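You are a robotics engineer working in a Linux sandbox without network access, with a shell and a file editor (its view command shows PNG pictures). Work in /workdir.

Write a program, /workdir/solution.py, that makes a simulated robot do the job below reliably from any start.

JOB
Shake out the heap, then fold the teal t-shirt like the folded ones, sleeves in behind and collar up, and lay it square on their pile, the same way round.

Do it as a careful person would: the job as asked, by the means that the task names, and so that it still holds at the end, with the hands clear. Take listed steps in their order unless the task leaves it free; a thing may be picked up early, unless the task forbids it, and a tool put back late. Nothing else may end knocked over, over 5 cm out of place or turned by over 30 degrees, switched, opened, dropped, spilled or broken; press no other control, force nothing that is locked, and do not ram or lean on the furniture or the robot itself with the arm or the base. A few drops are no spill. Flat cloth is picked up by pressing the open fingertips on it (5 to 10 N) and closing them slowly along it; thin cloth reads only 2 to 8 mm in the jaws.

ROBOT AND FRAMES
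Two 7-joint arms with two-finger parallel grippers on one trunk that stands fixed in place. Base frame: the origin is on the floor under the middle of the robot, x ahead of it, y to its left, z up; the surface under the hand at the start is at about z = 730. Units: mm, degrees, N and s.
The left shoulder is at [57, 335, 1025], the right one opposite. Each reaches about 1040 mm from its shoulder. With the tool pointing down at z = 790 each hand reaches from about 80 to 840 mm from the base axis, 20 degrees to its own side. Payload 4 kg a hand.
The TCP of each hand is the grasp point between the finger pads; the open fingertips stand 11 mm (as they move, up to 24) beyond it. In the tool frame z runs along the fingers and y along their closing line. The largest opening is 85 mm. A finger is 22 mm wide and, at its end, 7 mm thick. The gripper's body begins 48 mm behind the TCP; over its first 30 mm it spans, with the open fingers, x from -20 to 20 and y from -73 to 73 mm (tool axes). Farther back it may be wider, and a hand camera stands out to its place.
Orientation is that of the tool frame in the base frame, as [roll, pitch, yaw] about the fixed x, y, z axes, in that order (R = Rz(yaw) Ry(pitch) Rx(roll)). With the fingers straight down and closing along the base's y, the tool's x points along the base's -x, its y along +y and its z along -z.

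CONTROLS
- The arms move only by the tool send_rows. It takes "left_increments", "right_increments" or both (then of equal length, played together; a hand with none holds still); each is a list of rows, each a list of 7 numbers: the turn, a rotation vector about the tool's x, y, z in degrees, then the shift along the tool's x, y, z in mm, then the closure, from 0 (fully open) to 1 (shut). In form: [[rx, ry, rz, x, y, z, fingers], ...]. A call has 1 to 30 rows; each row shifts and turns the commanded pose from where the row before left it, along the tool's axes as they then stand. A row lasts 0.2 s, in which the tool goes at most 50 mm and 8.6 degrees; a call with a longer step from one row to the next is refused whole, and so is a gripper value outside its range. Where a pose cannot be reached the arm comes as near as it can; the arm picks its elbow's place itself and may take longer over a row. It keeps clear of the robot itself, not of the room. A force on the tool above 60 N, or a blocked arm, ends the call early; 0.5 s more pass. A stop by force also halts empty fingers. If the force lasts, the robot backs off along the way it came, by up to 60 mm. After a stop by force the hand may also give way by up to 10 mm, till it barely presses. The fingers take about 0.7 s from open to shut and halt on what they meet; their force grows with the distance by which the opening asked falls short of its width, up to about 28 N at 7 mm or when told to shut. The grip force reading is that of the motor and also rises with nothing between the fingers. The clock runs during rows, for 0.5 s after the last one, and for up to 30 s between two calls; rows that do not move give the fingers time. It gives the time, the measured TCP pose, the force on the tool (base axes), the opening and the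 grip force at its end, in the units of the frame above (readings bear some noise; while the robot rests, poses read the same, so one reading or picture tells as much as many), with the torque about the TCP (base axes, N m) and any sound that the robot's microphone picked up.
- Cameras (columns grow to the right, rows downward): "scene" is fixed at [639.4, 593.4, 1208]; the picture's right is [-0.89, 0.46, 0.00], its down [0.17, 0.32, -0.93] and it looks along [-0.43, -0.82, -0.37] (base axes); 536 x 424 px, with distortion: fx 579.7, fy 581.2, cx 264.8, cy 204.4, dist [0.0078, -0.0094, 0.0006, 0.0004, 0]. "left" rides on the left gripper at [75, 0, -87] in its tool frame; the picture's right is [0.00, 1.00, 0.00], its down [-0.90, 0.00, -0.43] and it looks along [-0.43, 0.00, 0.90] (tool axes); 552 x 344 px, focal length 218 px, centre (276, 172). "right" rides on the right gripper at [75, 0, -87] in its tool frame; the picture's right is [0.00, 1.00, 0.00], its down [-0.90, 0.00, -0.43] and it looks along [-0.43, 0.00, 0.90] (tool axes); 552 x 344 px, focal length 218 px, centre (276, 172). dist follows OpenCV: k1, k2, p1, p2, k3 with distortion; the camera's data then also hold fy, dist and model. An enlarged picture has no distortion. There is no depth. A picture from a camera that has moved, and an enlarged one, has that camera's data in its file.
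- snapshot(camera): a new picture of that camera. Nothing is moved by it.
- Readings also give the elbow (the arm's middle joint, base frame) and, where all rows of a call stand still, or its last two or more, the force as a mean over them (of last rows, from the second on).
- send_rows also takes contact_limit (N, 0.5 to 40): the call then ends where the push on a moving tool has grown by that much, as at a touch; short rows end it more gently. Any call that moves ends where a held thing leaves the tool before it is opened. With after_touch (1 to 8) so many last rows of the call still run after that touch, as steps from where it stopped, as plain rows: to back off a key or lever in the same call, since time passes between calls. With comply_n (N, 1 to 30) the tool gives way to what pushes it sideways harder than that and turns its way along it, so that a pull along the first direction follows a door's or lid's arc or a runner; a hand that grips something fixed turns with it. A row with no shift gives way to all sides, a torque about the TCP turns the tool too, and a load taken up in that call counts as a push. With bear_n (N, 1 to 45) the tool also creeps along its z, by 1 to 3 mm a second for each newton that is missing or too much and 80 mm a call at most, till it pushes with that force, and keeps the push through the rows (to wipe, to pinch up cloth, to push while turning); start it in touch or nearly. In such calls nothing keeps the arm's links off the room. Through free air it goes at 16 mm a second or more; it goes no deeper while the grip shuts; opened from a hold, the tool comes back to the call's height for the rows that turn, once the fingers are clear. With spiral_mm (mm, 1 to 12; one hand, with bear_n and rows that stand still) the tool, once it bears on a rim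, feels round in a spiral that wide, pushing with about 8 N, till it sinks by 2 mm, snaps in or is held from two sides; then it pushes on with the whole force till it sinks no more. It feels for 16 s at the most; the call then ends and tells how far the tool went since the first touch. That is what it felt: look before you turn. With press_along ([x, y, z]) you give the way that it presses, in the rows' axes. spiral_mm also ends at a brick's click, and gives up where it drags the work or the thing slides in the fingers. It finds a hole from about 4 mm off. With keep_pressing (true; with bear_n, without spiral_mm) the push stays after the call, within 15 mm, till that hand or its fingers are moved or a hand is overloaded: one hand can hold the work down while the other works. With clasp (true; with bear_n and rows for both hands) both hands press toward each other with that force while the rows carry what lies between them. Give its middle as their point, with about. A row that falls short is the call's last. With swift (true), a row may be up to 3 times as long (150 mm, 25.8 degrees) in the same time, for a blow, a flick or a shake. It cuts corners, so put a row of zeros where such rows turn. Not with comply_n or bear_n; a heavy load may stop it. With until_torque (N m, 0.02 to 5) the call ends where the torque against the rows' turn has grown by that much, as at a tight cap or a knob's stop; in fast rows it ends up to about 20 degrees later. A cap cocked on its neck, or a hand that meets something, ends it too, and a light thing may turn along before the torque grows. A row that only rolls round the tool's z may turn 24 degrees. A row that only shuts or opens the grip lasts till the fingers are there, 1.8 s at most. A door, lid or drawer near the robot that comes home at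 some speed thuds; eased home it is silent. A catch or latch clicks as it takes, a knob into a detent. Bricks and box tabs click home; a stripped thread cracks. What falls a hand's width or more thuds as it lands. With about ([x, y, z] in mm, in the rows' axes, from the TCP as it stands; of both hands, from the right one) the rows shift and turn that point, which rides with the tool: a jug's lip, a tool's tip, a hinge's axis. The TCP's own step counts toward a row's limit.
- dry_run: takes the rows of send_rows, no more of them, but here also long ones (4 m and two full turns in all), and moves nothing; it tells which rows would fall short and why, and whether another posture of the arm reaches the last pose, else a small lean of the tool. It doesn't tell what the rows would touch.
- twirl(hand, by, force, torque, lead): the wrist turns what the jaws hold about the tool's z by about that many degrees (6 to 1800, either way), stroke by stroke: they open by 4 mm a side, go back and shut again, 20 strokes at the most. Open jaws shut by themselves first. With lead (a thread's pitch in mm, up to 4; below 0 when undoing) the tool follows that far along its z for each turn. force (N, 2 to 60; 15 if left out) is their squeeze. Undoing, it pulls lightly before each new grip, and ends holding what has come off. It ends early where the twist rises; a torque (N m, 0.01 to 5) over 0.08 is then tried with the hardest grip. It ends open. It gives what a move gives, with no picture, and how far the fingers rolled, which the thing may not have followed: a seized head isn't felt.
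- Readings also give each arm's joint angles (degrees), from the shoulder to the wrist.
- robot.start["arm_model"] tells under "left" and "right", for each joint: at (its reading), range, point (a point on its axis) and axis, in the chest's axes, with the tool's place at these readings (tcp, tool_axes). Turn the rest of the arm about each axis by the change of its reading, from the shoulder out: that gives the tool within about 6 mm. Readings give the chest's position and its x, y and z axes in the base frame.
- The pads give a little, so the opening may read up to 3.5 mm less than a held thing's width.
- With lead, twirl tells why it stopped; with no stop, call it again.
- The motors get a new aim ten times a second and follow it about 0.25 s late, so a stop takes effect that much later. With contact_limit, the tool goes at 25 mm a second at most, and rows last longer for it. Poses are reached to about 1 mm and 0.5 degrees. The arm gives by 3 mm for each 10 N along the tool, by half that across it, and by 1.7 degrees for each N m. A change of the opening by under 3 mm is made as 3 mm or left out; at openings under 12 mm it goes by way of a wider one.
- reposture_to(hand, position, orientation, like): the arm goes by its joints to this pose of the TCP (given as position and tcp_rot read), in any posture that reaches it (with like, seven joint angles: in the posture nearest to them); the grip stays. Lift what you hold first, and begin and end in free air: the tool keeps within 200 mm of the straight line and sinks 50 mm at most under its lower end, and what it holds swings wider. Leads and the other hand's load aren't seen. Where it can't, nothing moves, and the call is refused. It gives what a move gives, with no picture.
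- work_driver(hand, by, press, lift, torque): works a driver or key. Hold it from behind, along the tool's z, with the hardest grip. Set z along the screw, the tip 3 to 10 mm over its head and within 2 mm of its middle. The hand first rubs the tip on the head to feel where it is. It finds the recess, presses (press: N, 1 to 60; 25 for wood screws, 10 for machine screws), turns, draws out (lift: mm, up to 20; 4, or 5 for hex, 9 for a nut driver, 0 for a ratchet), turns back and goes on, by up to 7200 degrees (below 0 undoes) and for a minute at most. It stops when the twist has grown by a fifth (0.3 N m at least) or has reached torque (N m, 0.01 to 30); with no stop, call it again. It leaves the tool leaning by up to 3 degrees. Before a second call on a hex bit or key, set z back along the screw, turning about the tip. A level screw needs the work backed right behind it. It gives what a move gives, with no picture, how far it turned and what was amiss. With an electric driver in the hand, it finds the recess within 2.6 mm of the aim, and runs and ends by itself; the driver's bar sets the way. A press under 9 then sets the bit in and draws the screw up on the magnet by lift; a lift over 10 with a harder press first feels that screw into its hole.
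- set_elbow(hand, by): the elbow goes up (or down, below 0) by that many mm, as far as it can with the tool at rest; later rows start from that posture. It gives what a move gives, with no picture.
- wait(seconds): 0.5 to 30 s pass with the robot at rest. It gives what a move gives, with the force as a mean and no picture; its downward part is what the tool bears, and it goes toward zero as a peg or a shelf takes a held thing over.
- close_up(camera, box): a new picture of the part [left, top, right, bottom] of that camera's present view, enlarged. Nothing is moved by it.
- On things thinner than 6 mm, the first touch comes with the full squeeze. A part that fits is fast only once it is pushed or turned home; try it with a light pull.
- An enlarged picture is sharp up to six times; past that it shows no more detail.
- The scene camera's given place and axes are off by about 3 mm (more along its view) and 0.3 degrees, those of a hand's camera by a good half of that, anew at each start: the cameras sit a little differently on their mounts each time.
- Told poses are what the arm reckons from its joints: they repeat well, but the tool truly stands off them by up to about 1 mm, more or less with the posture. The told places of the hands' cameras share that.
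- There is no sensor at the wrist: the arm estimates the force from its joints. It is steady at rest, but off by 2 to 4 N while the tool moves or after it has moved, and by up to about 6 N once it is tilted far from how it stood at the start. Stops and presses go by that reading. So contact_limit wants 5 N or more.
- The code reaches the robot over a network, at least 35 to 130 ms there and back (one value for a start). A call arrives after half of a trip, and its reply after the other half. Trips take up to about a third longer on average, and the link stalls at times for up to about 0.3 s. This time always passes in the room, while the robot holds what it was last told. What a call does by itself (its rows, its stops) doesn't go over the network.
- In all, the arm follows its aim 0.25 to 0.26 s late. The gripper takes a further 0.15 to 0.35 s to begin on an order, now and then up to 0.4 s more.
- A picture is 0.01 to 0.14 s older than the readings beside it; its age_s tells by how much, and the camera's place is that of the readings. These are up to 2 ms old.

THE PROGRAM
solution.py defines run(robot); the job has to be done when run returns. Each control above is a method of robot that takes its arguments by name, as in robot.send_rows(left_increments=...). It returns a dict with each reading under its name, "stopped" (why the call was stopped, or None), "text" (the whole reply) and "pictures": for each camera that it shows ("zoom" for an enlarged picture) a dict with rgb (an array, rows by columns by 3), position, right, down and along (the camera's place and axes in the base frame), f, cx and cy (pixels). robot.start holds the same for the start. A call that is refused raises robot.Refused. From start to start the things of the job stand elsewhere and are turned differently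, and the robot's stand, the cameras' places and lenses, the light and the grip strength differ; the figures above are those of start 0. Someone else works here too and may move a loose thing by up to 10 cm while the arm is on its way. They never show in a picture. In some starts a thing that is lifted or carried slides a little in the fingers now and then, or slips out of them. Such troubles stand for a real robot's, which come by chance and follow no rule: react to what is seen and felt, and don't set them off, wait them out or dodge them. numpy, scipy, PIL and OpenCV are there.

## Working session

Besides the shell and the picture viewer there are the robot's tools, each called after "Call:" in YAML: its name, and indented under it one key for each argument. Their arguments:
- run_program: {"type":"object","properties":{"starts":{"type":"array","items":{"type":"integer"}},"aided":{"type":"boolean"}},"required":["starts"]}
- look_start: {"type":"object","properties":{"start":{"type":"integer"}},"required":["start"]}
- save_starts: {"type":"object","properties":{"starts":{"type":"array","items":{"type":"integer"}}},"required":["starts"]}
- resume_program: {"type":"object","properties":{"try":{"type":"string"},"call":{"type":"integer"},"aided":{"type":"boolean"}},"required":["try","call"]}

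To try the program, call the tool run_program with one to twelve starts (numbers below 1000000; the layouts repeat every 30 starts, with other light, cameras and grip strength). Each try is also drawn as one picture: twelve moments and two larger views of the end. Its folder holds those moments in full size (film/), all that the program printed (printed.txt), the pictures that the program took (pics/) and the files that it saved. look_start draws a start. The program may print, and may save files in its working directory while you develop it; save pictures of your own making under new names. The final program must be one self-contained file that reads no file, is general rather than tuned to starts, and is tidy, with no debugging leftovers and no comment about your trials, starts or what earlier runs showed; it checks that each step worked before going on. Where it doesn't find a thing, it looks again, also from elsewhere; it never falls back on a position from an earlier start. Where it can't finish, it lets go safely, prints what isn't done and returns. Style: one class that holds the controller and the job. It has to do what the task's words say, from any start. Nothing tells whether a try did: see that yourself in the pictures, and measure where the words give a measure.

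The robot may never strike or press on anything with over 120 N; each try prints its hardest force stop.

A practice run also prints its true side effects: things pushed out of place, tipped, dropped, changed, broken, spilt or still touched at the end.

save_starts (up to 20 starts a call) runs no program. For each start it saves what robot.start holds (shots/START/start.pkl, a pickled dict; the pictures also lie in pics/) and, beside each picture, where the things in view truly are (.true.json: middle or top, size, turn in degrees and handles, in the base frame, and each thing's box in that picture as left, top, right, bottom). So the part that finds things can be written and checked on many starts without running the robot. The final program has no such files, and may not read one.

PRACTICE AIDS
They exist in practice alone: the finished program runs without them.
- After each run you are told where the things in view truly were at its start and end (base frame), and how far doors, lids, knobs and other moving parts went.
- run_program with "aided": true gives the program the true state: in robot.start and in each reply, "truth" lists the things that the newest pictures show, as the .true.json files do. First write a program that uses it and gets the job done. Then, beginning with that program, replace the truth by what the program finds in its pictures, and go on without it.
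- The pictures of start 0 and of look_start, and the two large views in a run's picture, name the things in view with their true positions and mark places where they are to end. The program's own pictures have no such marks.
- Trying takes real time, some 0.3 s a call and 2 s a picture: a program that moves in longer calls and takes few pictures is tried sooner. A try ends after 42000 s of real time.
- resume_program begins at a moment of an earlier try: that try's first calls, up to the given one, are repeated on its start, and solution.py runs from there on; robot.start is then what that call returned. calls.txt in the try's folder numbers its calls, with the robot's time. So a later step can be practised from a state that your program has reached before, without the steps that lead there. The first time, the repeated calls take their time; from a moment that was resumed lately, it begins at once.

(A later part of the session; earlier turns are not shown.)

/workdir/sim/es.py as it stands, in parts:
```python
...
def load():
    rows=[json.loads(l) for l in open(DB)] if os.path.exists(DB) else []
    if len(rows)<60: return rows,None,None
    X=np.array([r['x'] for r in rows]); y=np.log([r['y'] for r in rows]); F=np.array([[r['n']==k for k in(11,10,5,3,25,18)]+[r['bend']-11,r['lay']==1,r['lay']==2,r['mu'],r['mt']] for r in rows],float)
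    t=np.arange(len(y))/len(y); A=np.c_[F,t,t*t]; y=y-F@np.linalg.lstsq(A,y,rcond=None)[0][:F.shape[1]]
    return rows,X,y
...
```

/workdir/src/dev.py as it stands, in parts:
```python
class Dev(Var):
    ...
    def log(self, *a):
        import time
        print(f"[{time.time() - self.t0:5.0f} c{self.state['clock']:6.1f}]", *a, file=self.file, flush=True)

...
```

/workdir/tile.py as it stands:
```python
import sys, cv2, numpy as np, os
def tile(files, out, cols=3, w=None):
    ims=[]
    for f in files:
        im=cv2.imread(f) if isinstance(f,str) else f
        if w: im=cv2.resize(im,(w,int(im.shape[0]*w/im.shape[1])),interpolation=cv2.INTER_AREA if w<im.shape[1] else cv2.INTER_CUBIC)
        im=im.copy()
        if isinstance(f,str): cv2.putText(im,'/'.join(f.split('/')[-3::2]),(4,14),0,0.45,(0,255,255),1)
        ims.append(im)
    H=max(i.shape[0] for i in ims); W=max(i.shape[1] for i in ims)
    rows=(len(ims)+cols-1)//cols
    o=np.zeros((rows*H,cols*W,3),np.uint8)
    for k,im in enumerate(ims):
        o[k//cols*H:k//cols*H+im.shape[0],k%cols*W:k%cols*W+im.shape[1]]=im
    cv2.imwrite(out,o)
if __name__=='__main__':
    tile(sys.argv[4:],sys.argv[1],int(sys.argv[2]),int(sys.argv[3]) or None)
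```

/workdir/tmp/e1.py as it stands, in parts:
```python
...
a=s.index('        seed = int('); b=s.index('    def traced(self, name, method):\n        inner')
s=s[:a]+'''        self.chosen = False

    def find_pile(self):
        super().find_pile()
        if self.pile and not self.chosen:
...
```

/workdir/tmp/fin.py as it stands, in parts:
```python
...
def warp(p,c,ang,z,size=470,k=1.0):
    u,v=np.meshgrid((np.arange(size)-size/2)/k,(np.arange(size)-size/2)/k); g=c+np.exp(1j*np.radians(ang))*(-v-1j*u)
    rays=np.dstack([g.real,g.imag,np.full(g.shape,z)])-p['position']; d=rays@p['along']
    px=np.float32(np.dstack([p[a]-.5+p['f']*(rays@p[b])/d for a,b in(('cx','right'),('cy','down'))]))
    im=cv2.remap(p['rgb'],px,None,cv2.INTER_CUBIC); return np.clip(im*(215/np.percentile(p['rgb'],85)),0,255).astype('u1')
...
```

View /workdir/tmp/a.png

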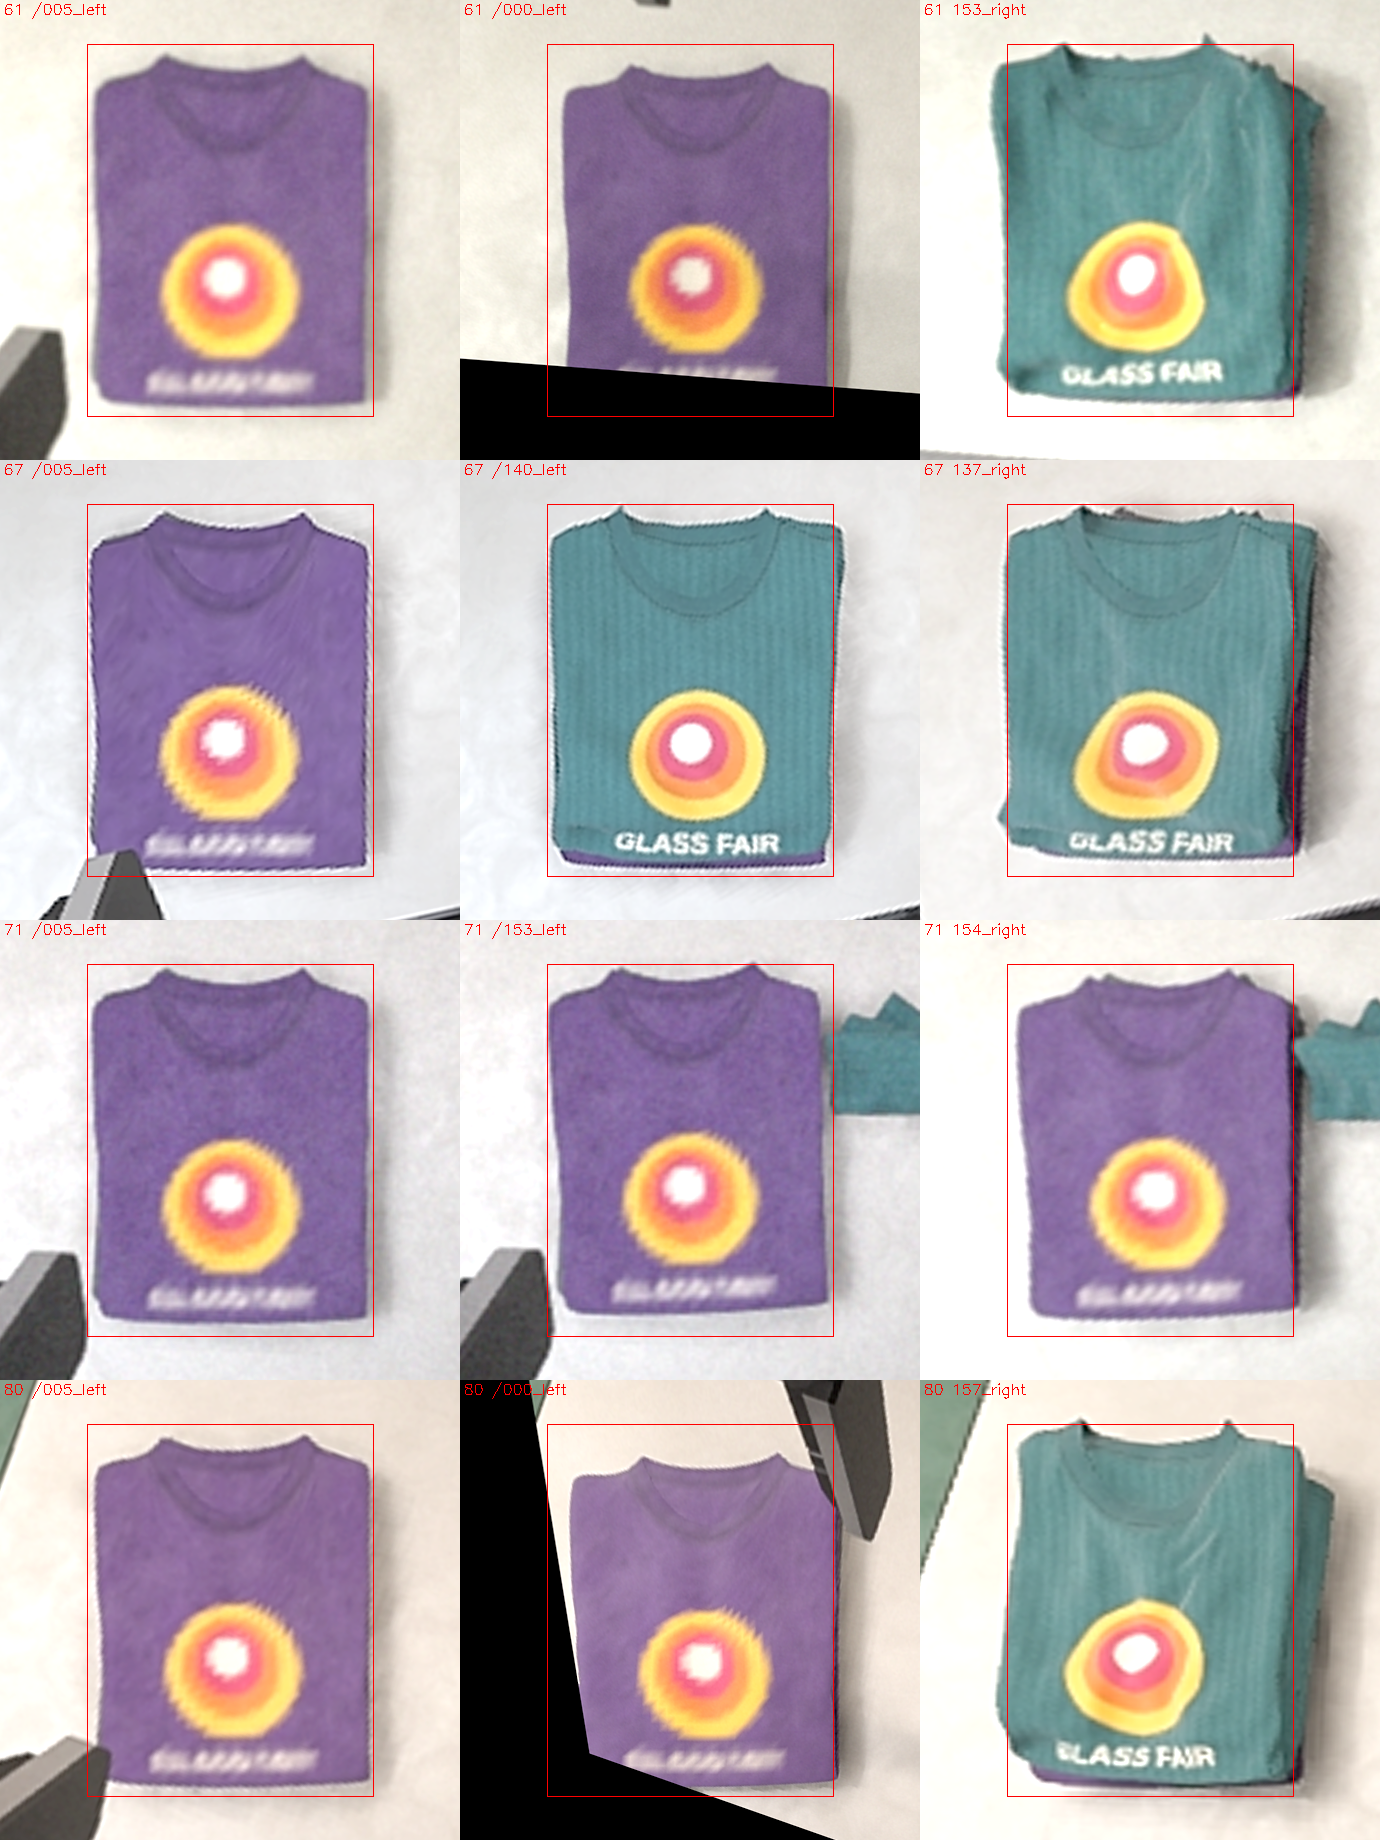

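```bash
cd /workdir; cat > tmp/oc.py <<'E'
import sys,re,glob,numpy as np
for d in sorted(sum([glob.glob(f'runs/{r}_start*') for r in sys.argv[1:]],[])):
    L=open(d+'/log.txt').read().split('\n')
    pm=re.search(r'pile middle \((\d+)\+(\d+)j\) (\S+)','\n'.join(L))
    if not pm: continue
    c=complex(int(pm[1]),int(pm[2])); a=float(pm[3])
    for i,l in enumerate(L):
        if '>> lay_on_pile' in l or '>> lay_pile' in l:
            pre=[x for x in L[:i] if "truth {" in x and 'own_corners' in x and 'lies_open' in x]; post=[x for x in L[i:] if "truth {" in x and 'own_corners' in x and 'lies_open' in x]
            if not pre or not post: continue
            p=eval(pre[-1].split('truth ',1)[1]); q=eval(post[0].split('truth ',1)[1])
            loc=lambda v:np.round((complex(*v[:2])-c)*np.exp(-1j*np.radians(a)))
            if abs(loc(q['centre']))>60: continue
            n=complex(*p['neck'][:2]); l0=lambda v:np.round((complex(*v[:2])-n)/(-1j))
            f=lambda zs:' '.join(f'({z.real:.0f},{z.imag:.0f})' for z in zs)
            print(d[5:],'pile',f([c]),a,'| before own',f(map(l0,p['own_corners'][:2])),'| after own',f(map(loc,q['own_corners'][:2])),'neck',f([loc(q['neck'])]),'corners',f(map(loc,q['corners'])),q['top_z'])
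E
python3 tmp/oc.py 012 013 014; grep -m2 "truth {" runs/014_start61/log.txt | cut -c1-900
```

```text
012_start12 pile (476,463) -3.5 | before own (-663,24) (-662,-74) | after own (127,2) (141,-151) neck (176,-18) corners (-168,-134) (123,-184) (152,126) (-161,132) 816.0
012_start13 pile (433,462) 6.6 | before own (-646,23) (-652,-8) | after own (131,-39) (136,-75) neck (196,-61) corners (-152,115) (-169,-135) (134,-174) (163,100) 818.0
012_start14 pile (501,475) 19.8 | before own (-670,23) (-650,-44) | after own (137,-18) (141,-87) neck (175,-16) corners (-153,120) (-174,-117) (151,-168) (170,105) 810.0
012_start15 pile (490,388) 1.4 | before own (-645,14) (-649,-23) | after own (130,-26) (141,-66) neck (209,-11) corners (-146,130) (-149,-125) (165,-138) (169,123) 821.0
012_start16 pile (423,425) 7.7 | before own (-668,-1) (-635,-98) | after own (155,-16) (119,-118) neck (183,-8) corners (-149,117) (-147,-132) (147,-143) (170,125) 807.0
012_start18 pile (505,420) 19.8 | before own (-661,9) (-648,-60) | after own (147,-17) (137,-96) neck (197,-17) corners (-153,128) (-165,-149) (155,-152) (171,114) 816.0
012_start19 pile (402,500) 3.1 | before own (-659,-10) (-650,-45) | after own (133,-1) (137,-51) neck (198,-12) corners (-166,136) (-159,-135) (154,-144) (171,118) 819.0
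012_start20 pile (514,514) 20.1 | before own (-654,34) (-652,-21) | after own (118,-20) (132,-85) neck (192,-23) corners (-161,138) (-161,-147) (147,-146) (145,132) 815.0
012_start21 pile (456,504) -7.3 | before own (-651,6) (-630,-28) | after own (122,-27) (111,-62) neck (195,-23) corners (-163,-134) (139,-153) (168,106) (-162,144) 821.0
012_start23 pile (455,450) -11.5 | before own (-651,29) (-660,-78) | after own (141,-13) (136,-131) neck (175,9) corners (-156,-130) (150,-152) (161,127) (-153,116) 809.0
013_start0 pile (463,399) 3.4 | before own (-644,21) (-625,-128) | after own (140,-7) (117,-154) neck (164,27) corners (-153,130) (-153,-135) (137,-171) (155,156) 809.0
013_start10 pile (469,522) 22.3 | before own (-663,52) (-615,-71) | after own (161,51) (144,-95) neck (168,8) corners (-158,128) (-153,-139) (135,-163) (157,137) 811.0
013_start22 pile (472,404) -12.9 | before own (-666,41) (-661,-97) | after own (137,48) (119,-104) neck (179,-0) corners (-164,-144) (149,-156) (156,133) (-148,147) 806.0
013_start25 pile (511,520) -8.0 | before own (-670,45) (-631,-88) | after own (149,9) (134,-110) neck (170,4) corners (-163,-132) (147,-151) (155,135) (-160,124) 803.0
013_start26 pile (472,442) -15.7 | before own (-664,30) (-658,-77) | after own (134,45) (150,-71) neck (162,38) corners (-157,-126) (144,-146) (145,150) (-163,142) 810.0
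013_start27 pile (486,502) -1.7 | before own (-661,44) (-639,-50) | after own (135,70) (152,-62) neck (180,14) corners (-160,141) (-159,-123) (160,-140) (168,146) 804.0
013_start29 pile (472,489) 16.2 | before own (-671,50) (-637,-101) | after own (164,51) (125,-118) neck (169,9) corners (-155,133) (-156,-140) (142,-163) (157,140) 806.0
013_start3 pile (386,443) 0.3 | before own (-666,45) (-658,-78) | after own (122,30) (137,-84) neck (172,20) corners (-167,148) (-164,-132) (152,-139) (167,140) 799.0
013_start5 pile (471,395) -17.9 | before own (-644,6) (-656,-109) | after own (136,34) (142,-84) neck (183,25) corners (-155,-138) (158,-137) (177,140) (-169,138) 801.0
014_start61 pile (444,416) 4.4 | before own (-686,94) (-628,-74) | after own (164,88) (138,-92) neck (173,14) corners (-153,136) (-162,-133) (128,-164) (153,141) 815.0
014_start67 pile (462,458) -13.4 | before own (-658,51) (-656,-48) | after own (151,33) (174,-81) neck (165,0) corners (-150,-133) (162,-152) (148,136) (-150,133) 809.0
014_start71 pile (455,429) 1.2 | before own (-657,85) (-652,-57) | after own (142,79) (163,-48) neck (186,8) corners (-156,140) (-134,-144) (169,-147) (161,161) 801.0
014_start80 pile (510,516) 19.4 | before own (-673,50) (-647,-52) | after own (161,46) (135,-99) neck (170,-9) corners (-148,121) (-166,-139) (151,-159) (159,122) 816.0
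[   76 c  17.2]    truth {'centre': [430.0, 28.0, 784.0], 'corners': [[348.0, -61.0, 759.0], [442.0, -81.0, 744.0], [515.0, 105.0, 843.0], [354.0, 142.0, 752.0]], 'top_z': 896.0, 'own_corners': [[348.0, 67.0, 732.0], [373.0, 50.0, 732.0], [342.0, -20.0, 756.0], [353.0, -13.0, 731.0]], 'lies_open': 0.1, 'neck': [460.0, 19.0, 817.0]}
[ 4322 c  88.9]    truth {'centre': [433.0, -43.0, 738.0], 'corners': [[276.0, 325.0, 770.0], [367.0, -452.0, 733.0], [608.0, -273.0, 732.0], [599.0, 196.0, 732.0]], 'top_z': 789.0, 'own_corners': [[300.0, 341.0, 776.0], [586.0, 30.0, 750.0], [370.0, -445.0, 757.0], [608.0, 173.0, 736.0]], 'lies_open': 0.51, 'neck': [615.0, -192.0, 734.0]}
```

```bash
cd /workdir; ls start0/pics shots | head -50 | tr '\n' ' '; f=$(ls shots/*/pics/*scene.true.json | head -1); cat $f | head -c 1800; echo; for n in 0 1 2 3 7 11; do cat shots/$n/pics/*left.true.json | python3 -c "
import json,sys
d=json.load(sys.stdin)
for t in (d if isinstance(d,list) else d.get('things',[])):
    if 'teal' not in t['name'][:12]: print({k:v for k,v in t.items() if k!='box'})"; done; grep -h "pile: x" runs/01[34]_*/log.txt | cut -c1-220
```

```text
shots: 0 1 10 11 12 13 14 15 16 17 18 19 2 20 21 22 23 24 25 26 27 28 29 3 4 5 6 7 8 9  start0/pics: 000_left.json 000_left.png 000_right.json 000_right.png 000_scene.json 000_scene.png {"time_s": 0.0, "things": [{"name": "teal t-shirt", "centre": [446.0, 8.0, 774.0], "corners": [[338.0, 79.0, 740.0], [383.0, -68.0, 791.0], [536.0, -63.0, 733.0], [512.0, 153.0, 737.0]], "top_z": 874.0, "own_corners": [[540.0, 15.0, 733.0], [436.0, -11.0, 732.0], [527.0, 133.0, 742.0], [515.0, -52.0, 731.0]], "lies_open": 0.12, "neck": [337.0, 39.0, 734.0], "box": [101, 267, 292, 425]}, {"name": "folded purple t-shirt", "centre": [466.0, 400.0, 759.0],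 "size": [286.0, 372.0, 20.0], "yaw": -86.0, "tilt": 0, "foot_top_z": [750.0, 769.0]}, {"name": "folded grey t-shirt", "centre": [482.0, 408.0, 739.0], "size": [286.0, 372.0, 20.0], "yaw": -89.0, "tilt": 0, "foot_top_z": [726.0, 752.0]}]}
{'name': 'folded purple t-shirt', 'centre': [466.0, 400.0, 759.0], 'size': [286.0, 372.0, 20.0], 'yaw': -86.0, 'tilt': 0, 'foot_top_z': [750.0, 769.0]}
{'name': 'folded grey t-shirt', 'centre': [482.0, 408.0, 739.0], 'size': [286.0, 372.0, 20.0], 'yaw': -89.0, 'tilt': 0, 'foot_top_z': [726.0, 752.0]}
{'name': 'folded purple t-shirt', 'centre': [446.0, 415.0, 759.0], 'size': [286.0, 372.0, 20.0], 'yaw': -86.0, 'tilt': 0, 'foot_top_z': [750.0, 769.0]}
{'name': 'folded grey t-shirt', 'centre': [461.0, 424.0, 739.0], 'size': [286.0, 372.0, 20.0], 'yaw': -88.0, 'tilt': 0, 'foot_top_z': [726.0, 752.0]}
{'name': 'folded purple t-shirt', 'centre': [512.0, 457.0, 759.0], 'size': [286.0, 372.0, 20.0], 'yaw': -95.0, 'tilt': 0, 'foot_top_z': [750.0, 769.0]}
{'name': 'folded grey t-shirt', 'centre': [529.0, 454.0, 739.0], 'size': [286.0, 372.0, 20.0], 'yaw': -97.0, 'tilt': 0, 'foot_top_z': [726.0, 752.0]}
{'name': 'folded purple t-shirt', 'centre': [389.0, 443.0, 759.0], 'size': [286.0, 372.0, 20.0], 'yaw': -89.0, 'tilt': 0, 'foot_top_z': [750.0, 769.0]}
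{'name': 'folded grey t-shirt', 'centre': [406.0, 448.0, 739.0], 'size': [286.0, 372.0, 20.0], 'yaw': -91.0, 'tilt': 0, 'foot_top_z': [726.0, 752.0]}
{'name': 'folded purple t-shirt', 'centre': [463.0, 459.0, 759.0], 'size': [286.0, 372.0, 20.0], 'yaw': -103.0, 'tilt': 0, 'foot_top_z': [750.0, 769.0]}
{'name': 'folded grey t-shirt', 'centre': [478.0, 464.0, 739.0], 'size': [286.0, 372.0, 20.0], 'yaw': -106.0, 'tilt': 0, 'foot_top_z': [726.0, 752.0]}
{'name': 'folded purple t-shirt', 'centre': [459.0, 427.0, 759.0], 'size': [286.0, 372.0, 20.0], 'yaw': -89.0, 'tilt': 0, 'foot_top_z': [750.0, 769.0]}
{'name': 'folded grey t-shirt', 'centre': [476.0, 432.0, 739.0], 'size': [286.0, 372.0, 20.0], 'yaw': -91.0, 'tilt': 0, 'foot_top_z': [726.0, 752.0]}
[ 8349 c 318.2] pile: x 5 -6 R [130. 150. 151. 163. 171. 180. 178. 168.] L [128. 142. 138. 138. 141. 147. 151. 155.]
[ 7096 c 276.1] pile: x 7 6 R [136. 139. 137. 140. 146. 152. 157. 156.] L [132. 139. 138. 138. 140. 141. 145. 147.]
[ 7772 c 300.2] pile: x -5 6 R [143. 147. 148. 151. 155. 158. 162. 162.] L [142. 143. 147. 142. 143. 144. 143. 139.]
[ 7461 c 290.5] pile: x 3 11 R [134. 132. 140. 143. 149. 158. 164. 161.] L [129. 137. 134. 134. 136. 137. 139. 140.]
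[ 7747 c 305.2] pile: x 3 11 R [124. 137. 135. 135. 136. 138. 140. 139.] L [150. 151. 151. 154. 158. 161. 162. 162.]
[ 8106 c 324.1] pile: x -1 12 R [122. 123. 124. 125. 128. 130. 135. 140.] L [146. 149. 150. 149. 151. 152. 155. 156.]
[ 7812 c 304.3] pile: x 10 7 R [139. 142. 143. 146. 151. 155. 158. 160.] L [133. 141. 139. 139. 139. 141. 143. 145.]
[ 7533 c 290.6] pile: x 2 8 R [136. 138. 137. 137. 139. 142. 148. 150.] L [148. 148. 143. 145. 147. 149. 148. 148.]
[ 7370 c 281.6] pile: x 2 18 R [133. 132. 132. 133. 133. 134. 139. 143.] L [144. 141. 142. 143. 144. 148. 150. 147.]
[ 8593 c 293.1] pile: x 8 1 R [129. 141. 139. 141. 143. 145. 149. 152.] 152 L [132. 138. 136. 137. 136. 138. 140. 140.] 141 None
[ 8231 c 283.1] pile: x 4 16 R [121. 135. 132. 132. 136. 137. 143. 147.] 153 L [145. 145. 147. 151. 152. 152. 156. 156.] 157 a part of the shirt sticks out
```

```bash
cd /workdir; cat tmp/fin.py; ls runs/014_start71/pics | tail -22 | tr '\n' ' '; cat > tmp/v1.py <<'E'
import sys; sys.path.insert(0,'/workdir/tmp'); sys.path.insert(0,'/workdir')
from fin import *
ims=[]
for n in (61,67,71,80):
    d=f'runs/014_start{n}'; L=open(d+'/log.txt').read()
    k=len(re.findall(r'misfit|nothing',L))
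    fs=sorted(glob.glob(d+'/dbg_*.png'))
    j={61:-2,67:-3,71:-4,80:-2}[n]
    im=cv2.imread(fs[j])[100:360,170:]; ims.append(cv2.resize(im,None,fx=1.6,fy=1.6,interpolation=cv2.INTER_CUBIC))
tile(ims,'tmp/b.png',2)
d='runs/014_start71'; c=455+429j; ims=[]
for f in sorted(glob.glob(d+'/pics/*_left.png'))[-4:-1]+sorted(glob.glob(d+'/pics/*_right.png'))[-2:-1]:
    im=warp(load(f),c,1.2,778,size=460); im=np.clip(255*(im/255.)**.75,0,255).astype('u1'); cv2.rectangle(im,(230-143,230-186),(230+143,230+186),(0,0,255),1); ims.append(im)
tile(ims,'tmp/a.png',4)
E
python3 tmp/v1.py
```

```text
import sys,glob,cv2,json,re,numpy as np
sys.path.insert(0,'/workdir')
from tile import tile
piles={int(k):v for k,v in json.load(open('/workdir/sim/piles.json')).items()}
def load(f):
    p=json.load(open(f[:-4]+'.json')); p={k:(np.array(v) if isinstance(v,list) else v) for k,v in p.items()}; p['rgb']=cv2.imread(f); return p
def warp(p,c,ang,z,size=470,k=1.0):
    u,v=np.meshgrid((np.arange(size)-size/2)/k,(np.arange(size)-size/2)/k); g=c+np.exp(1j*np.radians(ang))*(-v-1j*u)
    rays=np.dstack([g.real,g.imag,np.full(g.shape,z)])-p['position']; d=rays@p['along']
    px=np.float32(np.dstack([p[a]-.5+p['f']*(rays@p[b])/d for a,b in(('cx','right'),('cy','down'))]))
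    im=cv2.remap(p['rgb'],px,None,cv2.INTER_CUBIC); return np.clip(im*(215/np.percentile(p['rgb'],85)),0,255).astype('u1')
if __name__=='__main__':
    run,ids=sys.argv[1],eval(sys.argv[2]); ims=[]
    for n in ids:
        d=f'runs/{run}_start{n}'; x,y,a=re.search(r'pile middle \((\d+)\+(\d+)j\) (\S+)',open(d+'/log.txt').read()).groups(); c=complex(int(x),int(y)); a=float(a)
        for cam in('left','right'):
            f=sorted(glob.glob(d+f'/pics/*_{cam}.png'))[-1]; im=warp(load(f),c,a,785)
            cv2.rectangle(im,(235-139,235-178),(235+139,235+178),(0,0,255),1); cv2.putText(im,f'{n} {cam}',(3,14),0,.5,(0,0,255),1); ims.append(im)
    tile(ims,'tmp/a.png',4)
130_scene.json 130_scene.png 135_left.json 135_left.png 136_right.json 136_right.png 137_scene.json 137_scene.png 139_left.json 139_left.png 141_left.json 141_left.png 142_right.json 142_right.png 143_scene.json 143_scene.png 153_left.json 153_left.png 154_right.json 154_right.png 155_scene.json 155_scene.png 
```

View /workdir/tmp/a.png

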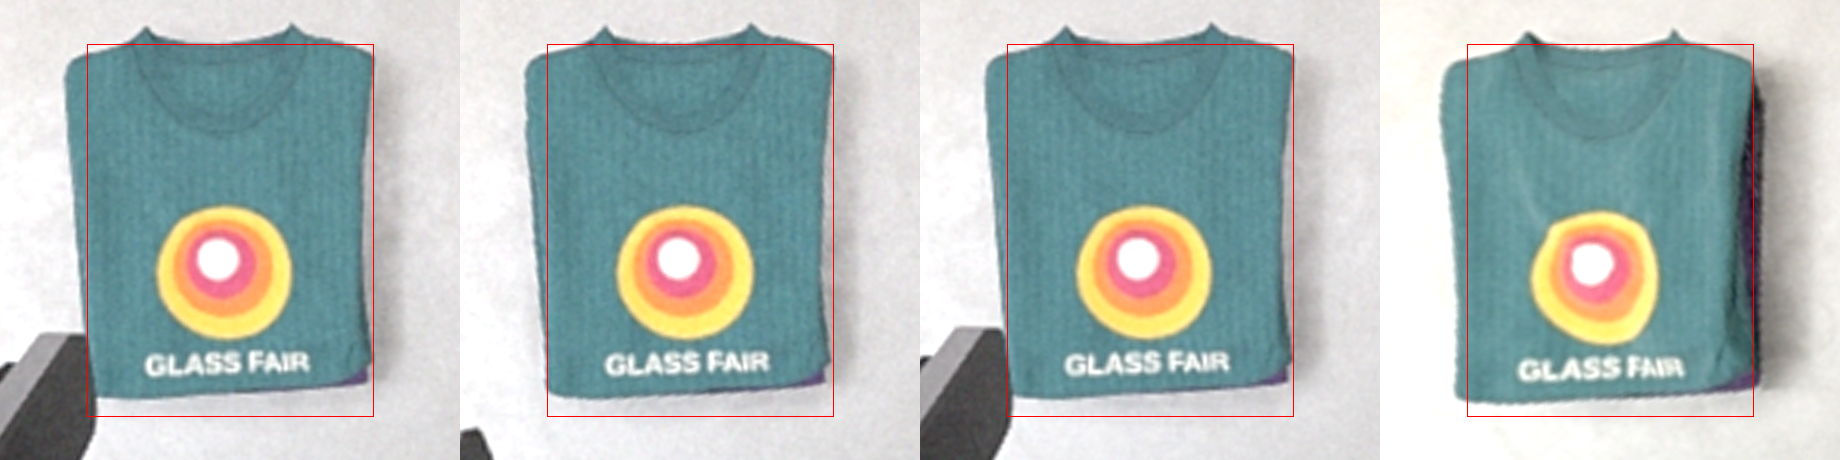

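View /workdir/tmp/b.png

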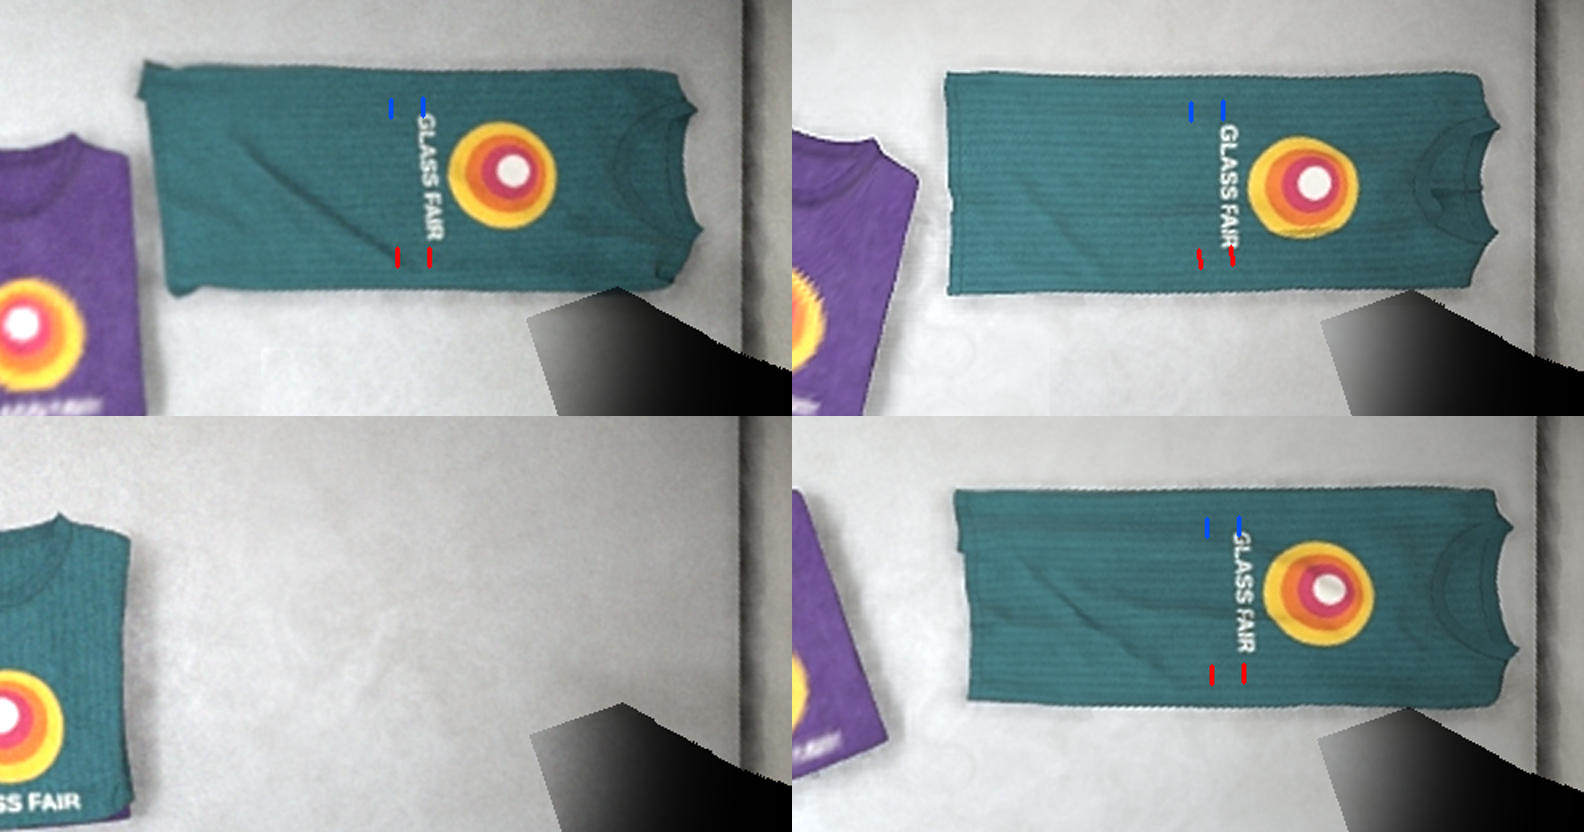

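```bash
cd /workdir; for n in 61 67 71 80 68; do echo == $n; grep -E "edge:|neck:|taut|>> fold|>> lay_on" runs/014_start$n/log.txt | cut -c16-100 | tr '\n' ';'; echo; done; cat > tmp/v1.py <<'E'
import sys; sys.path.insert(0,'/workdir/tmp'); sys.path.insert(0,'/workdir')
from fin import *
ims=[]
for n,j in ((71,-6),(71,-5),(61,-4),(61,-3),(80,-4),(80,-3)):
    d=f'runs/014_start{n}'
    fs=sorted(glob.glob(d+'/dbg_*.png'))
    im=cv2.imread(fs[j])[20:420,170:]; ims.append(cv2.resize(im,None,fx=1.2,fy=1.2,interpolation=cv2.INTER_CUBIC))
tile(ims,'tmp/b.png',3)
E
python3 tmp/v1.py
```

```text
== 61
 taut from 676 at 751; >> fold_first_side ((907-180j),); taut from 605 at 649; >> fold_second_side ;    edge: -1 width 132 slant -0.002 stray 10;    neck: 6; taut from 617 at 638; >> lay_on_pile ;    edge: 1 width 137 slant -0.012 stray 4;    edge: -1 width 132 slant 0.012 stray 6;
== 67
 taut from 678 at 783; >> fold_first_side ((960-105j),); >> fold_first_side ((933-140j),); taut from 621 at 665; >> fold_second_side ;    edge: -1 width 135 slant 0.024 stray 6;    neck: -5; taut from 632 at 663; >> lay_on_pile ;    edge: 1 width 135 slant -0.009 stray 4;    edge: -1 width 130 slant 0.006 stray 4;    neck: -3;
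== 71
 taut from 713 at 775; >> fold_first_side ((258-122j),); taut from 616 at 660; >> fold_second_side ;    edge: -1 width 133 slant 0.011 stray 5;    neck: -12; taut from 637 at 677; >> lay_on_pile ;    edge: 1 width 138 slant -0.022 stray 7;    edge: -1 width 131 slant 0.008 stray 6;    neck: 1;
== 80
 taut from 680 at 766; >> fold_first_side ((797+150j),); >> fold_first_side ((914-197j),); >> fold_first_side ((915-203j),); taut from 602 at 627; >> fold_second_side ;    edge: -1 width 133 slant -0.004 stray 3;    neck: 2; taut from 632 at 656; >> lay_on_pile ;    edge: 1 width 135 slant 0.001 stray 2;    edge: -1 width 131 slant 0.001 stray 8;
== 68
 taut from 679 at 753; >> fold_first_side ((912-211j),); taut from 622 at 643; >> fold_second_side ;    edge: -1 width 135 slant 0.026 stray 6;    neck: -8;
```

View /workdir/tmp/b.png

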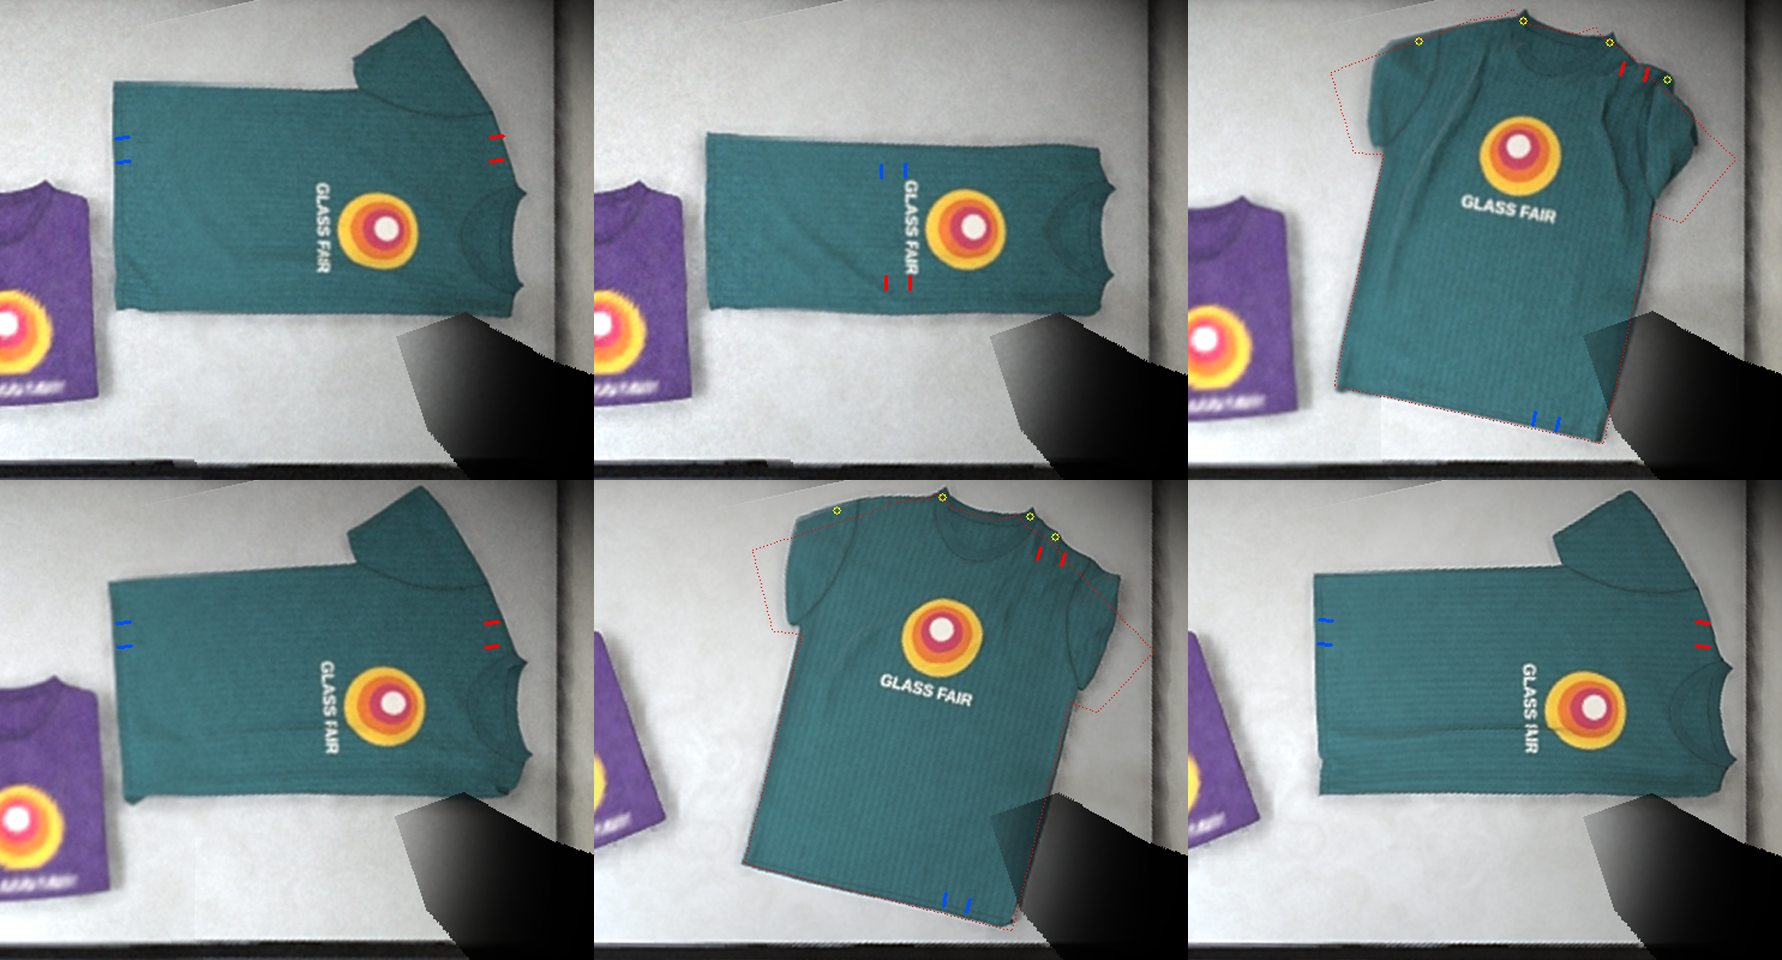

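```bash
cd /workdir; cat > tmp/gw.py <<'E'
import sys,re,glob
for d in sorted(sum([glob.glob(f'runs/{r}_start*') for r in sys.argv[1:]],[])):
    step=None; out=[]
    for l in open(d+'/log.txt'):
        m=re.search(r'>> (fold_first_side|fold_second_side|lay_on_pile|spread_out|lay_by_\w+|put_down|check_pile|fold_\w+)',l)
        if m:
            step=m[1] if m[1].startswith(('fold','lay_on')) else None
            if step: out.append('\n   '+step[:11]+':')
        if step and 'sent' in l:
            w=re.findall(r'w([\d.]+) g(\d+)',l)
            if float(w[0][0])<20: out.append(('b' if 'bear' in l else 'c' if 'contact' in l else '')+'%s/%s'%w[0]+(',%s/%s'%w[1] if step=='lay_on_pile' else ''))
    s=' '.join(out); s='\n'.join(x for x in s.split('\n') if '/' in x)
    if s: print(d[5:]); print(s)
E
python3 tmp/gw.py 013 014
```

```text
013_start0
   fold_first_: b3.5/28 b3.5/28 3.5/28 c3.5/28 3.3/28 
   fold_second: b3.5/6 b3.5/18 b3.5/28 3.5/28 c3.5/28 3.5/28 
   lay_on_pile: b5.3/5,4.0/28 2.9/28,4.0/28 2.9/27,3.5/28
013_start10
   fold_first_: b4.0/25 4.0/25 c4.0/26 3.1/24 
   fold_second: b4.4/25 b4.4/24 4.4/25 c4.4/25 4.4/25 
   lay_on_pile: b4.4/10,4.8/11 2.7/25,3.6/24 2.7/25,3.6/24
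013_start22
   fold_first_: b3.2/3 b4.3/6 b4.3/7 4.0/6 c4.0/5 4.0/5 
   fold_second: b2.9/7 b4.3/21 4.3/21 c4.0/21 4.0/21 
   lay_on_pile: b13.3/2,6.1/11 b3.2/20,6.1/11 3.2/20,5.0/21 3.2/21,4.7/21
013_start25
   fold_first_: b3.2/36 b3.2/36 3.2/36 c3.2/36 2.8/36 
   fold_second: b4.4/12 4.0/11 c4.0/11 4.0/12 
   lay_on_pile: b4.4/6,3.6/10 b4.4/6,39.6/0 4.4/7,40.0/0 b4.4/7,5.2/9 4.0/6,5.2/7 4.4/6,5.2/9
013_start26
   fold_first_: b3.5/6 b5.1/4 b5.1/4 2.7/29 c2.7/30 2.7/30 
   fold_second: b4.1/7 b4.1/7 4.1/7 c4.1/6 4.1/7 
   lay_on_pile: b2.4/30,4.3/6 b4.9/18,4.3/6 4.1/30,3.5/5 4.1/30,3.5/5
013_start27
   fold_first_: b4.3/8 3.5/6 c3.9/6 3.5/6 
   fold_second: b3.5/14 b3.1/33 b4.7/10 4.3/10 c4.3/9 4.3/9 
   lay_on_pile: b5.9/11,5.1/8 4.7/37,2.3/37 4.3/37,2.3/37
013_start29
   fold_first_: b2.7/7 b3.3/6 b4.8/16 3.6/43 c3.6/42 3.6/43 
   fold_second: b3.9/10 3.6/9 c3.6/10 3.6/10 
   lay_on_pile: b5.7/9,5.1/12 4.8/6,4.5/10 4.8/6,4.5/8
013_start3
   fold_first_: b4.3/12 b4.1/25 3.5/25 c3.5/25 3.5/25 
   fold_second: b4.9/3 b4.9/3 3.2/25 c3.2/25 3.2/25 
   lay_on_pile: b7.5/22,4.3/15 7.2/21,4.1/24 6.7/20,4.1/24
013_start5
   fold_first_: b4.8/26 b4.8/26 4.4/26 c4.4/26 4.0/26 
   fold_second: b4.4/26 4.4/26 c4.4/26 4.4/26 
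   lay_on_pile: b7.6/16,6.1/13 7.2/15,4.8/26 6.8/14,4.8/25
014_start61
   fold_first_: b1.9/43 b4.2/42 3.4/42 c3.4/43 3.4/43 
   fold_second: b1.9/43 b3.4/43 3.4/42 c3.4/43 3.4/42 
   lay_on_pile: b4.6/11,4.6/13 4.6/10,4.2/12 4.6/10,4.2/11
014_start67
   fold_first_: b3.3/12 b3.3/11 b3.7/12 3.7/11 c3.7/10 3.3/9 
   fold_second: b4.1/41 4.1/41 c4.1/41 4.1/41 
   lay_on_pile: b4.1/10,4.1/10 3.7/9,4.1/9 3.7/10,4.1/10
014_start68
   fold_first_: b5.2/5 b5.2/5 4.8/3 c4.8/4 2.8/27 
   fold_second: b4.8/5 b4.8/5 4.0/3 c0.0/22
014_start71
   fold_first_: b3.1/35 b4.3/7 b4.3/8 4.0/6 c4.0/7 3.7/5 
   fold_second: b4.3/9 4.0/7 c4.0/7 4.0/8 
   lay_on_pile: b5.6/23,4.7/8 5.3/22,4.0/4 4.7/35,4.0/4
014_start80
   fold_first_: b0.0/30 
   fold_first_: b3.2/10 b4.3/7 b4.3/6 2.9/37 c2.9/37 2.3/37 
   fold_second: b3.5/9 b4.9/7 4.3/5 c4.1/5 4.3/6 
   lay_on_pile: b4.1/8,3.5/10 b4.1/7,40.9/0 4.1/7,40.9/0 b4.1/8,4.1/34 3.5/6,4.1/36 3.5/6,4.1/36
```

```bash
cd /workdir; grep -n -B8 -A6 "!! stopped" runs/014_start60/log.txt | grep -v truth | cut -c1-300 | tail -32; grep -h "!! " runs/01[34]_*/log.txt | cut -c20-110 | sed 's/[0-9]\+/N/g' | sort | uniq -c | sort -rn | head
```

```text
21-[ 3122 c  54.0] >> pinch ({'left': ((572+166j), (56))}, (56), [((450+0j), 100, 700)])
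22-[ 3542 c  58.6] went left | l 572,166,910 e0,-0,-0 F0,-0,1 w85.1 g0 q20,37,4,79,-3,64,-71 el-1,-8,2 | r 329,-391,954 e-1,-1,-6 F1,3,-4 w5.6 g14 q16,2,30,123,-1,55,3 el7,9,-1
23-[ 3646 c  60.0] sent 4 | l 572,166,763 e-0,0,0 F-0,1,1 w39.6 g0 q20,49,4,87,-5,44,-70 el-1,-9,2 | r 330,-390,960 e0,-0,0 F-1,3,-0 w5.6 g13 q16,2,30,122,-1,56,4 el3,7,-1
24-[ 3822 c  62.3] sent 9 bear_n | l 573,166,758 e1,-1,-5 F-0,0,7 w6.9 g8 q20,50,4,87,-5,43,-70 el2,-11,-1 | r 330,-390,960 e-0,0,0 F-1,3,-0 w5.6 g13 q16,2,30,122,-1,56,4 el3,8,-1
25-[ 3974 c  64.4] sent 5 bear_n | l 574,166,758 e0,-0,-0 F-1,-0,8 w6.9 g7 q20,50,4,87,-5,44,-70 el-0,-9,2 | r 330,-390,960 e0,0,0 F-1,3,-0 w5.6 g14 q16,2,30,122,-1,56,4 el3,8,-1
26-[ 3974 c  64.4] >> hang_and_lay ((400-405j), 100, 440, (681), 800)
27-[ 4073 c  66.8] sent 6 | l 532,372,1187 e1,1,-3 F-0,-1,0 w5.9 g6 q5,23,20,52,-8,104,-89 el4,-26,-1 | r 646,-301,1190 e-0,0,0 F-1,1,-2 w5.6 g13 q10,36,24,31,-16,105,35 el-0,29,0
28-[ 4159 c  69.5] sent 6 contact_limit | l 526,409,1188 e0,0,0 F0,-4,-0 w5.0 g22 q1,23,20,52,-8,105,-84 el5,-28,-1 | r 653,-340,1189 e0,0,0 F-1,4,-1 w5.9 g15 q6,36,24,30,-17,104,39 el-2,25,3
29:[ 4159 c  69.5]      !! stopped in row 6 (right hand): the force on the tool changed by as much as was asked; the commanded pose now lies on the row's line, as far along as the tool got
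30-[ 4159 c  69.5] taut from 682 at 760
31-[ 4488 c  76.9] sent 25 | l 272,317,934 e-1,2,1 F-0,0,0 w39.6 g0 q26,-5,21,134,2,50,-107 el-1,13,-1 | r 400,-404,900 e2,-6,1 F-2,1,-1 w40.3 g0 q9,17,27,118,-10,46,56 el10,41,-3
32-[ 4514 c  83.1] went left | l 410,330,1340 e0,-0,-0 F-1,-0,1 w39.6 g0 q6,-6,6,61,0,100,0 el2,5,-0 | r 400,-404,899 e2,-6,0 F-0,0,-3 w40.3 g0 q9,18,27,118,-10,46,56 el11,41,-3
33-[ 4526 c  87.6] went right | l 410,330,1340 e0,-0,0 F-1,0,2 w39.6 g0 q6,-6,6,61,0,100,0 el2,5,-0 | r 412,-81,1340 e0,0,-0 F-1,-0,-2 w40.3 g0 q42,5,9,50,-2,99,-17 el-1,2,1
34-[ 4530 c  89.1] sent 2 | l 410,330,1340 e0,0,0 F-1,0,1 w85.1 g0 q6,-6,6,62,0,99,1 el-1,5,-1 | r 412,-81,1340 e0,-0,0 F-1,1,-3 w85.1 g0 q42,5,9,51,-2,99,-17 el-3,0,1
--
90-[ 7030 c 196.3] >> pinch ({'left': ((810+110j), (178)), 'right': ((800-318j), (178))}, (88), [((899-45j), 97, 412), ((249-45j), 97, 412)], [])
91-[ 7038 c 200.4] went right | l 410,330,1340 e-0,-0,0 F-0,-1,3 w85.1 g0 q4,-6,4,62,0,99,1 el-0,3,-0 | r 797,-318,910 e0,0,0 F-0,1,-2 w85.1 g0 q4,63,16,27,-14,82,1 el1,18,2
92-[ 7048 c 204.2] went left | l 803,110,909 e-0,-0,0 F0,1,2 w85.1 g0 q21,63,17,29,-12,73,-13 el-5,-18,7 | r 796,-318,910 e0,0,0 F-1,0,0 w85.1 g0 q4,63,16,27,-14,82,1 el1,18,2
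93-[ 7070 c 205.8] sent 4 | l 805,111,762 e0,1,-0 F0,0,0 w39.6 g0 q21,74,15,29,-12,65,-12 el-3,-18,7 | r 798,-318,762 e0,0,-1 F-1,2,-0 w39.9 g0 q4,74,15,30,-15,72,2 el1,18,5
94-[ 7197 c 208.9] sent 9 bear_n | l 809,107,758 e4,-4,-4 F-0,-2,9 w4.0 g22 q21,76,15,28,-13,65,-13 el-2,-18,1 | r 802,-314,758 e3,4,-5 F-2,4,7 w4.3 g22 q4,75,14,28,-15,72,1 el2,19,1
95-[ 7197 c 208.9] >> hang_and_lay ((925-250j), 97, 650, (408), False, 20)
96-[ 7434 c 215.9] sent 36 | l 852,171,758 e0,0,0 F2,-1,4 w39.6 g0 q14,76,13,26,-14,61,-15 el1,-14,0 | r 898,-257,758 e0,0,0 F-0,3,2 w13.2 g4 q6,78,5,26,-6,53,4 el2,3,3
97-[ 7434 c 215.9]      !! stops so far: 1, the hardest at 79 N
98:[ 7434 c 215.9]      !! stopped in row 30 (right hand): the force on the tool passed its limit at 79 N (the readings are from after the stop); the commanded pose is now the measured one
99-[ 7434 c 215.9] >> put_down 
100-[ 7476 c 217.2] sent 1 | l 851,168,759 e-0,-3,0 F1,1,3 w1.7 g22 q14,76,13,28,-14,59,-14 el-1,-16,6 | r 898,-257,758 e-0,0,0 F-4,2,2 w6.3 g5 q6,77,5,28,-6,51,4 el1,5,8
101-[ 7476 c 217.2]      !! stops so far: 1, the hardest at 79 N
102-[ 7545 c 219.6] sent 7 | l 850,168,893 e-0,-0,-1 F-0,-0,-0 w40.3 g0 q14,65,13,29,-13,66,-15 el-3,-16,6 | r 895,-257,889 e-1,-0,-5 F-0,-2,-6 w40.3 g0 q6,66,5,28,-6,59,4 el-0,3,6
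103-[ 7545 c 219.6]      !! stops so far: 1, the hardest at 79 N
104-[ 7554 c 223.5] went left | l 409,330,1340 e-1,0,0 F0,-0,1 w40.9 g0 q8,-6,7,61,0,100,0 el-0,6,-1 | r 896,-257,892 e0,-1,-2 F-0,1,-1 w40.3 g0 q6,66,5,28,-6,58,4 el-0,3,7
     24   !! stopped in row N (right hand): the force on the tool changed by as much as was asked; 
     21   !! stopped in row N (left hand): the force on the tool changed by as much as was asked; t
      6   !! stops so far: N, the hardest at N N
      1   !! stopped in row N (right hand): the force on the tool passed its limit at N N (the re
      1   !! stopped in row N (left hand): the held thing left the tool; the commanded pose is now 
```

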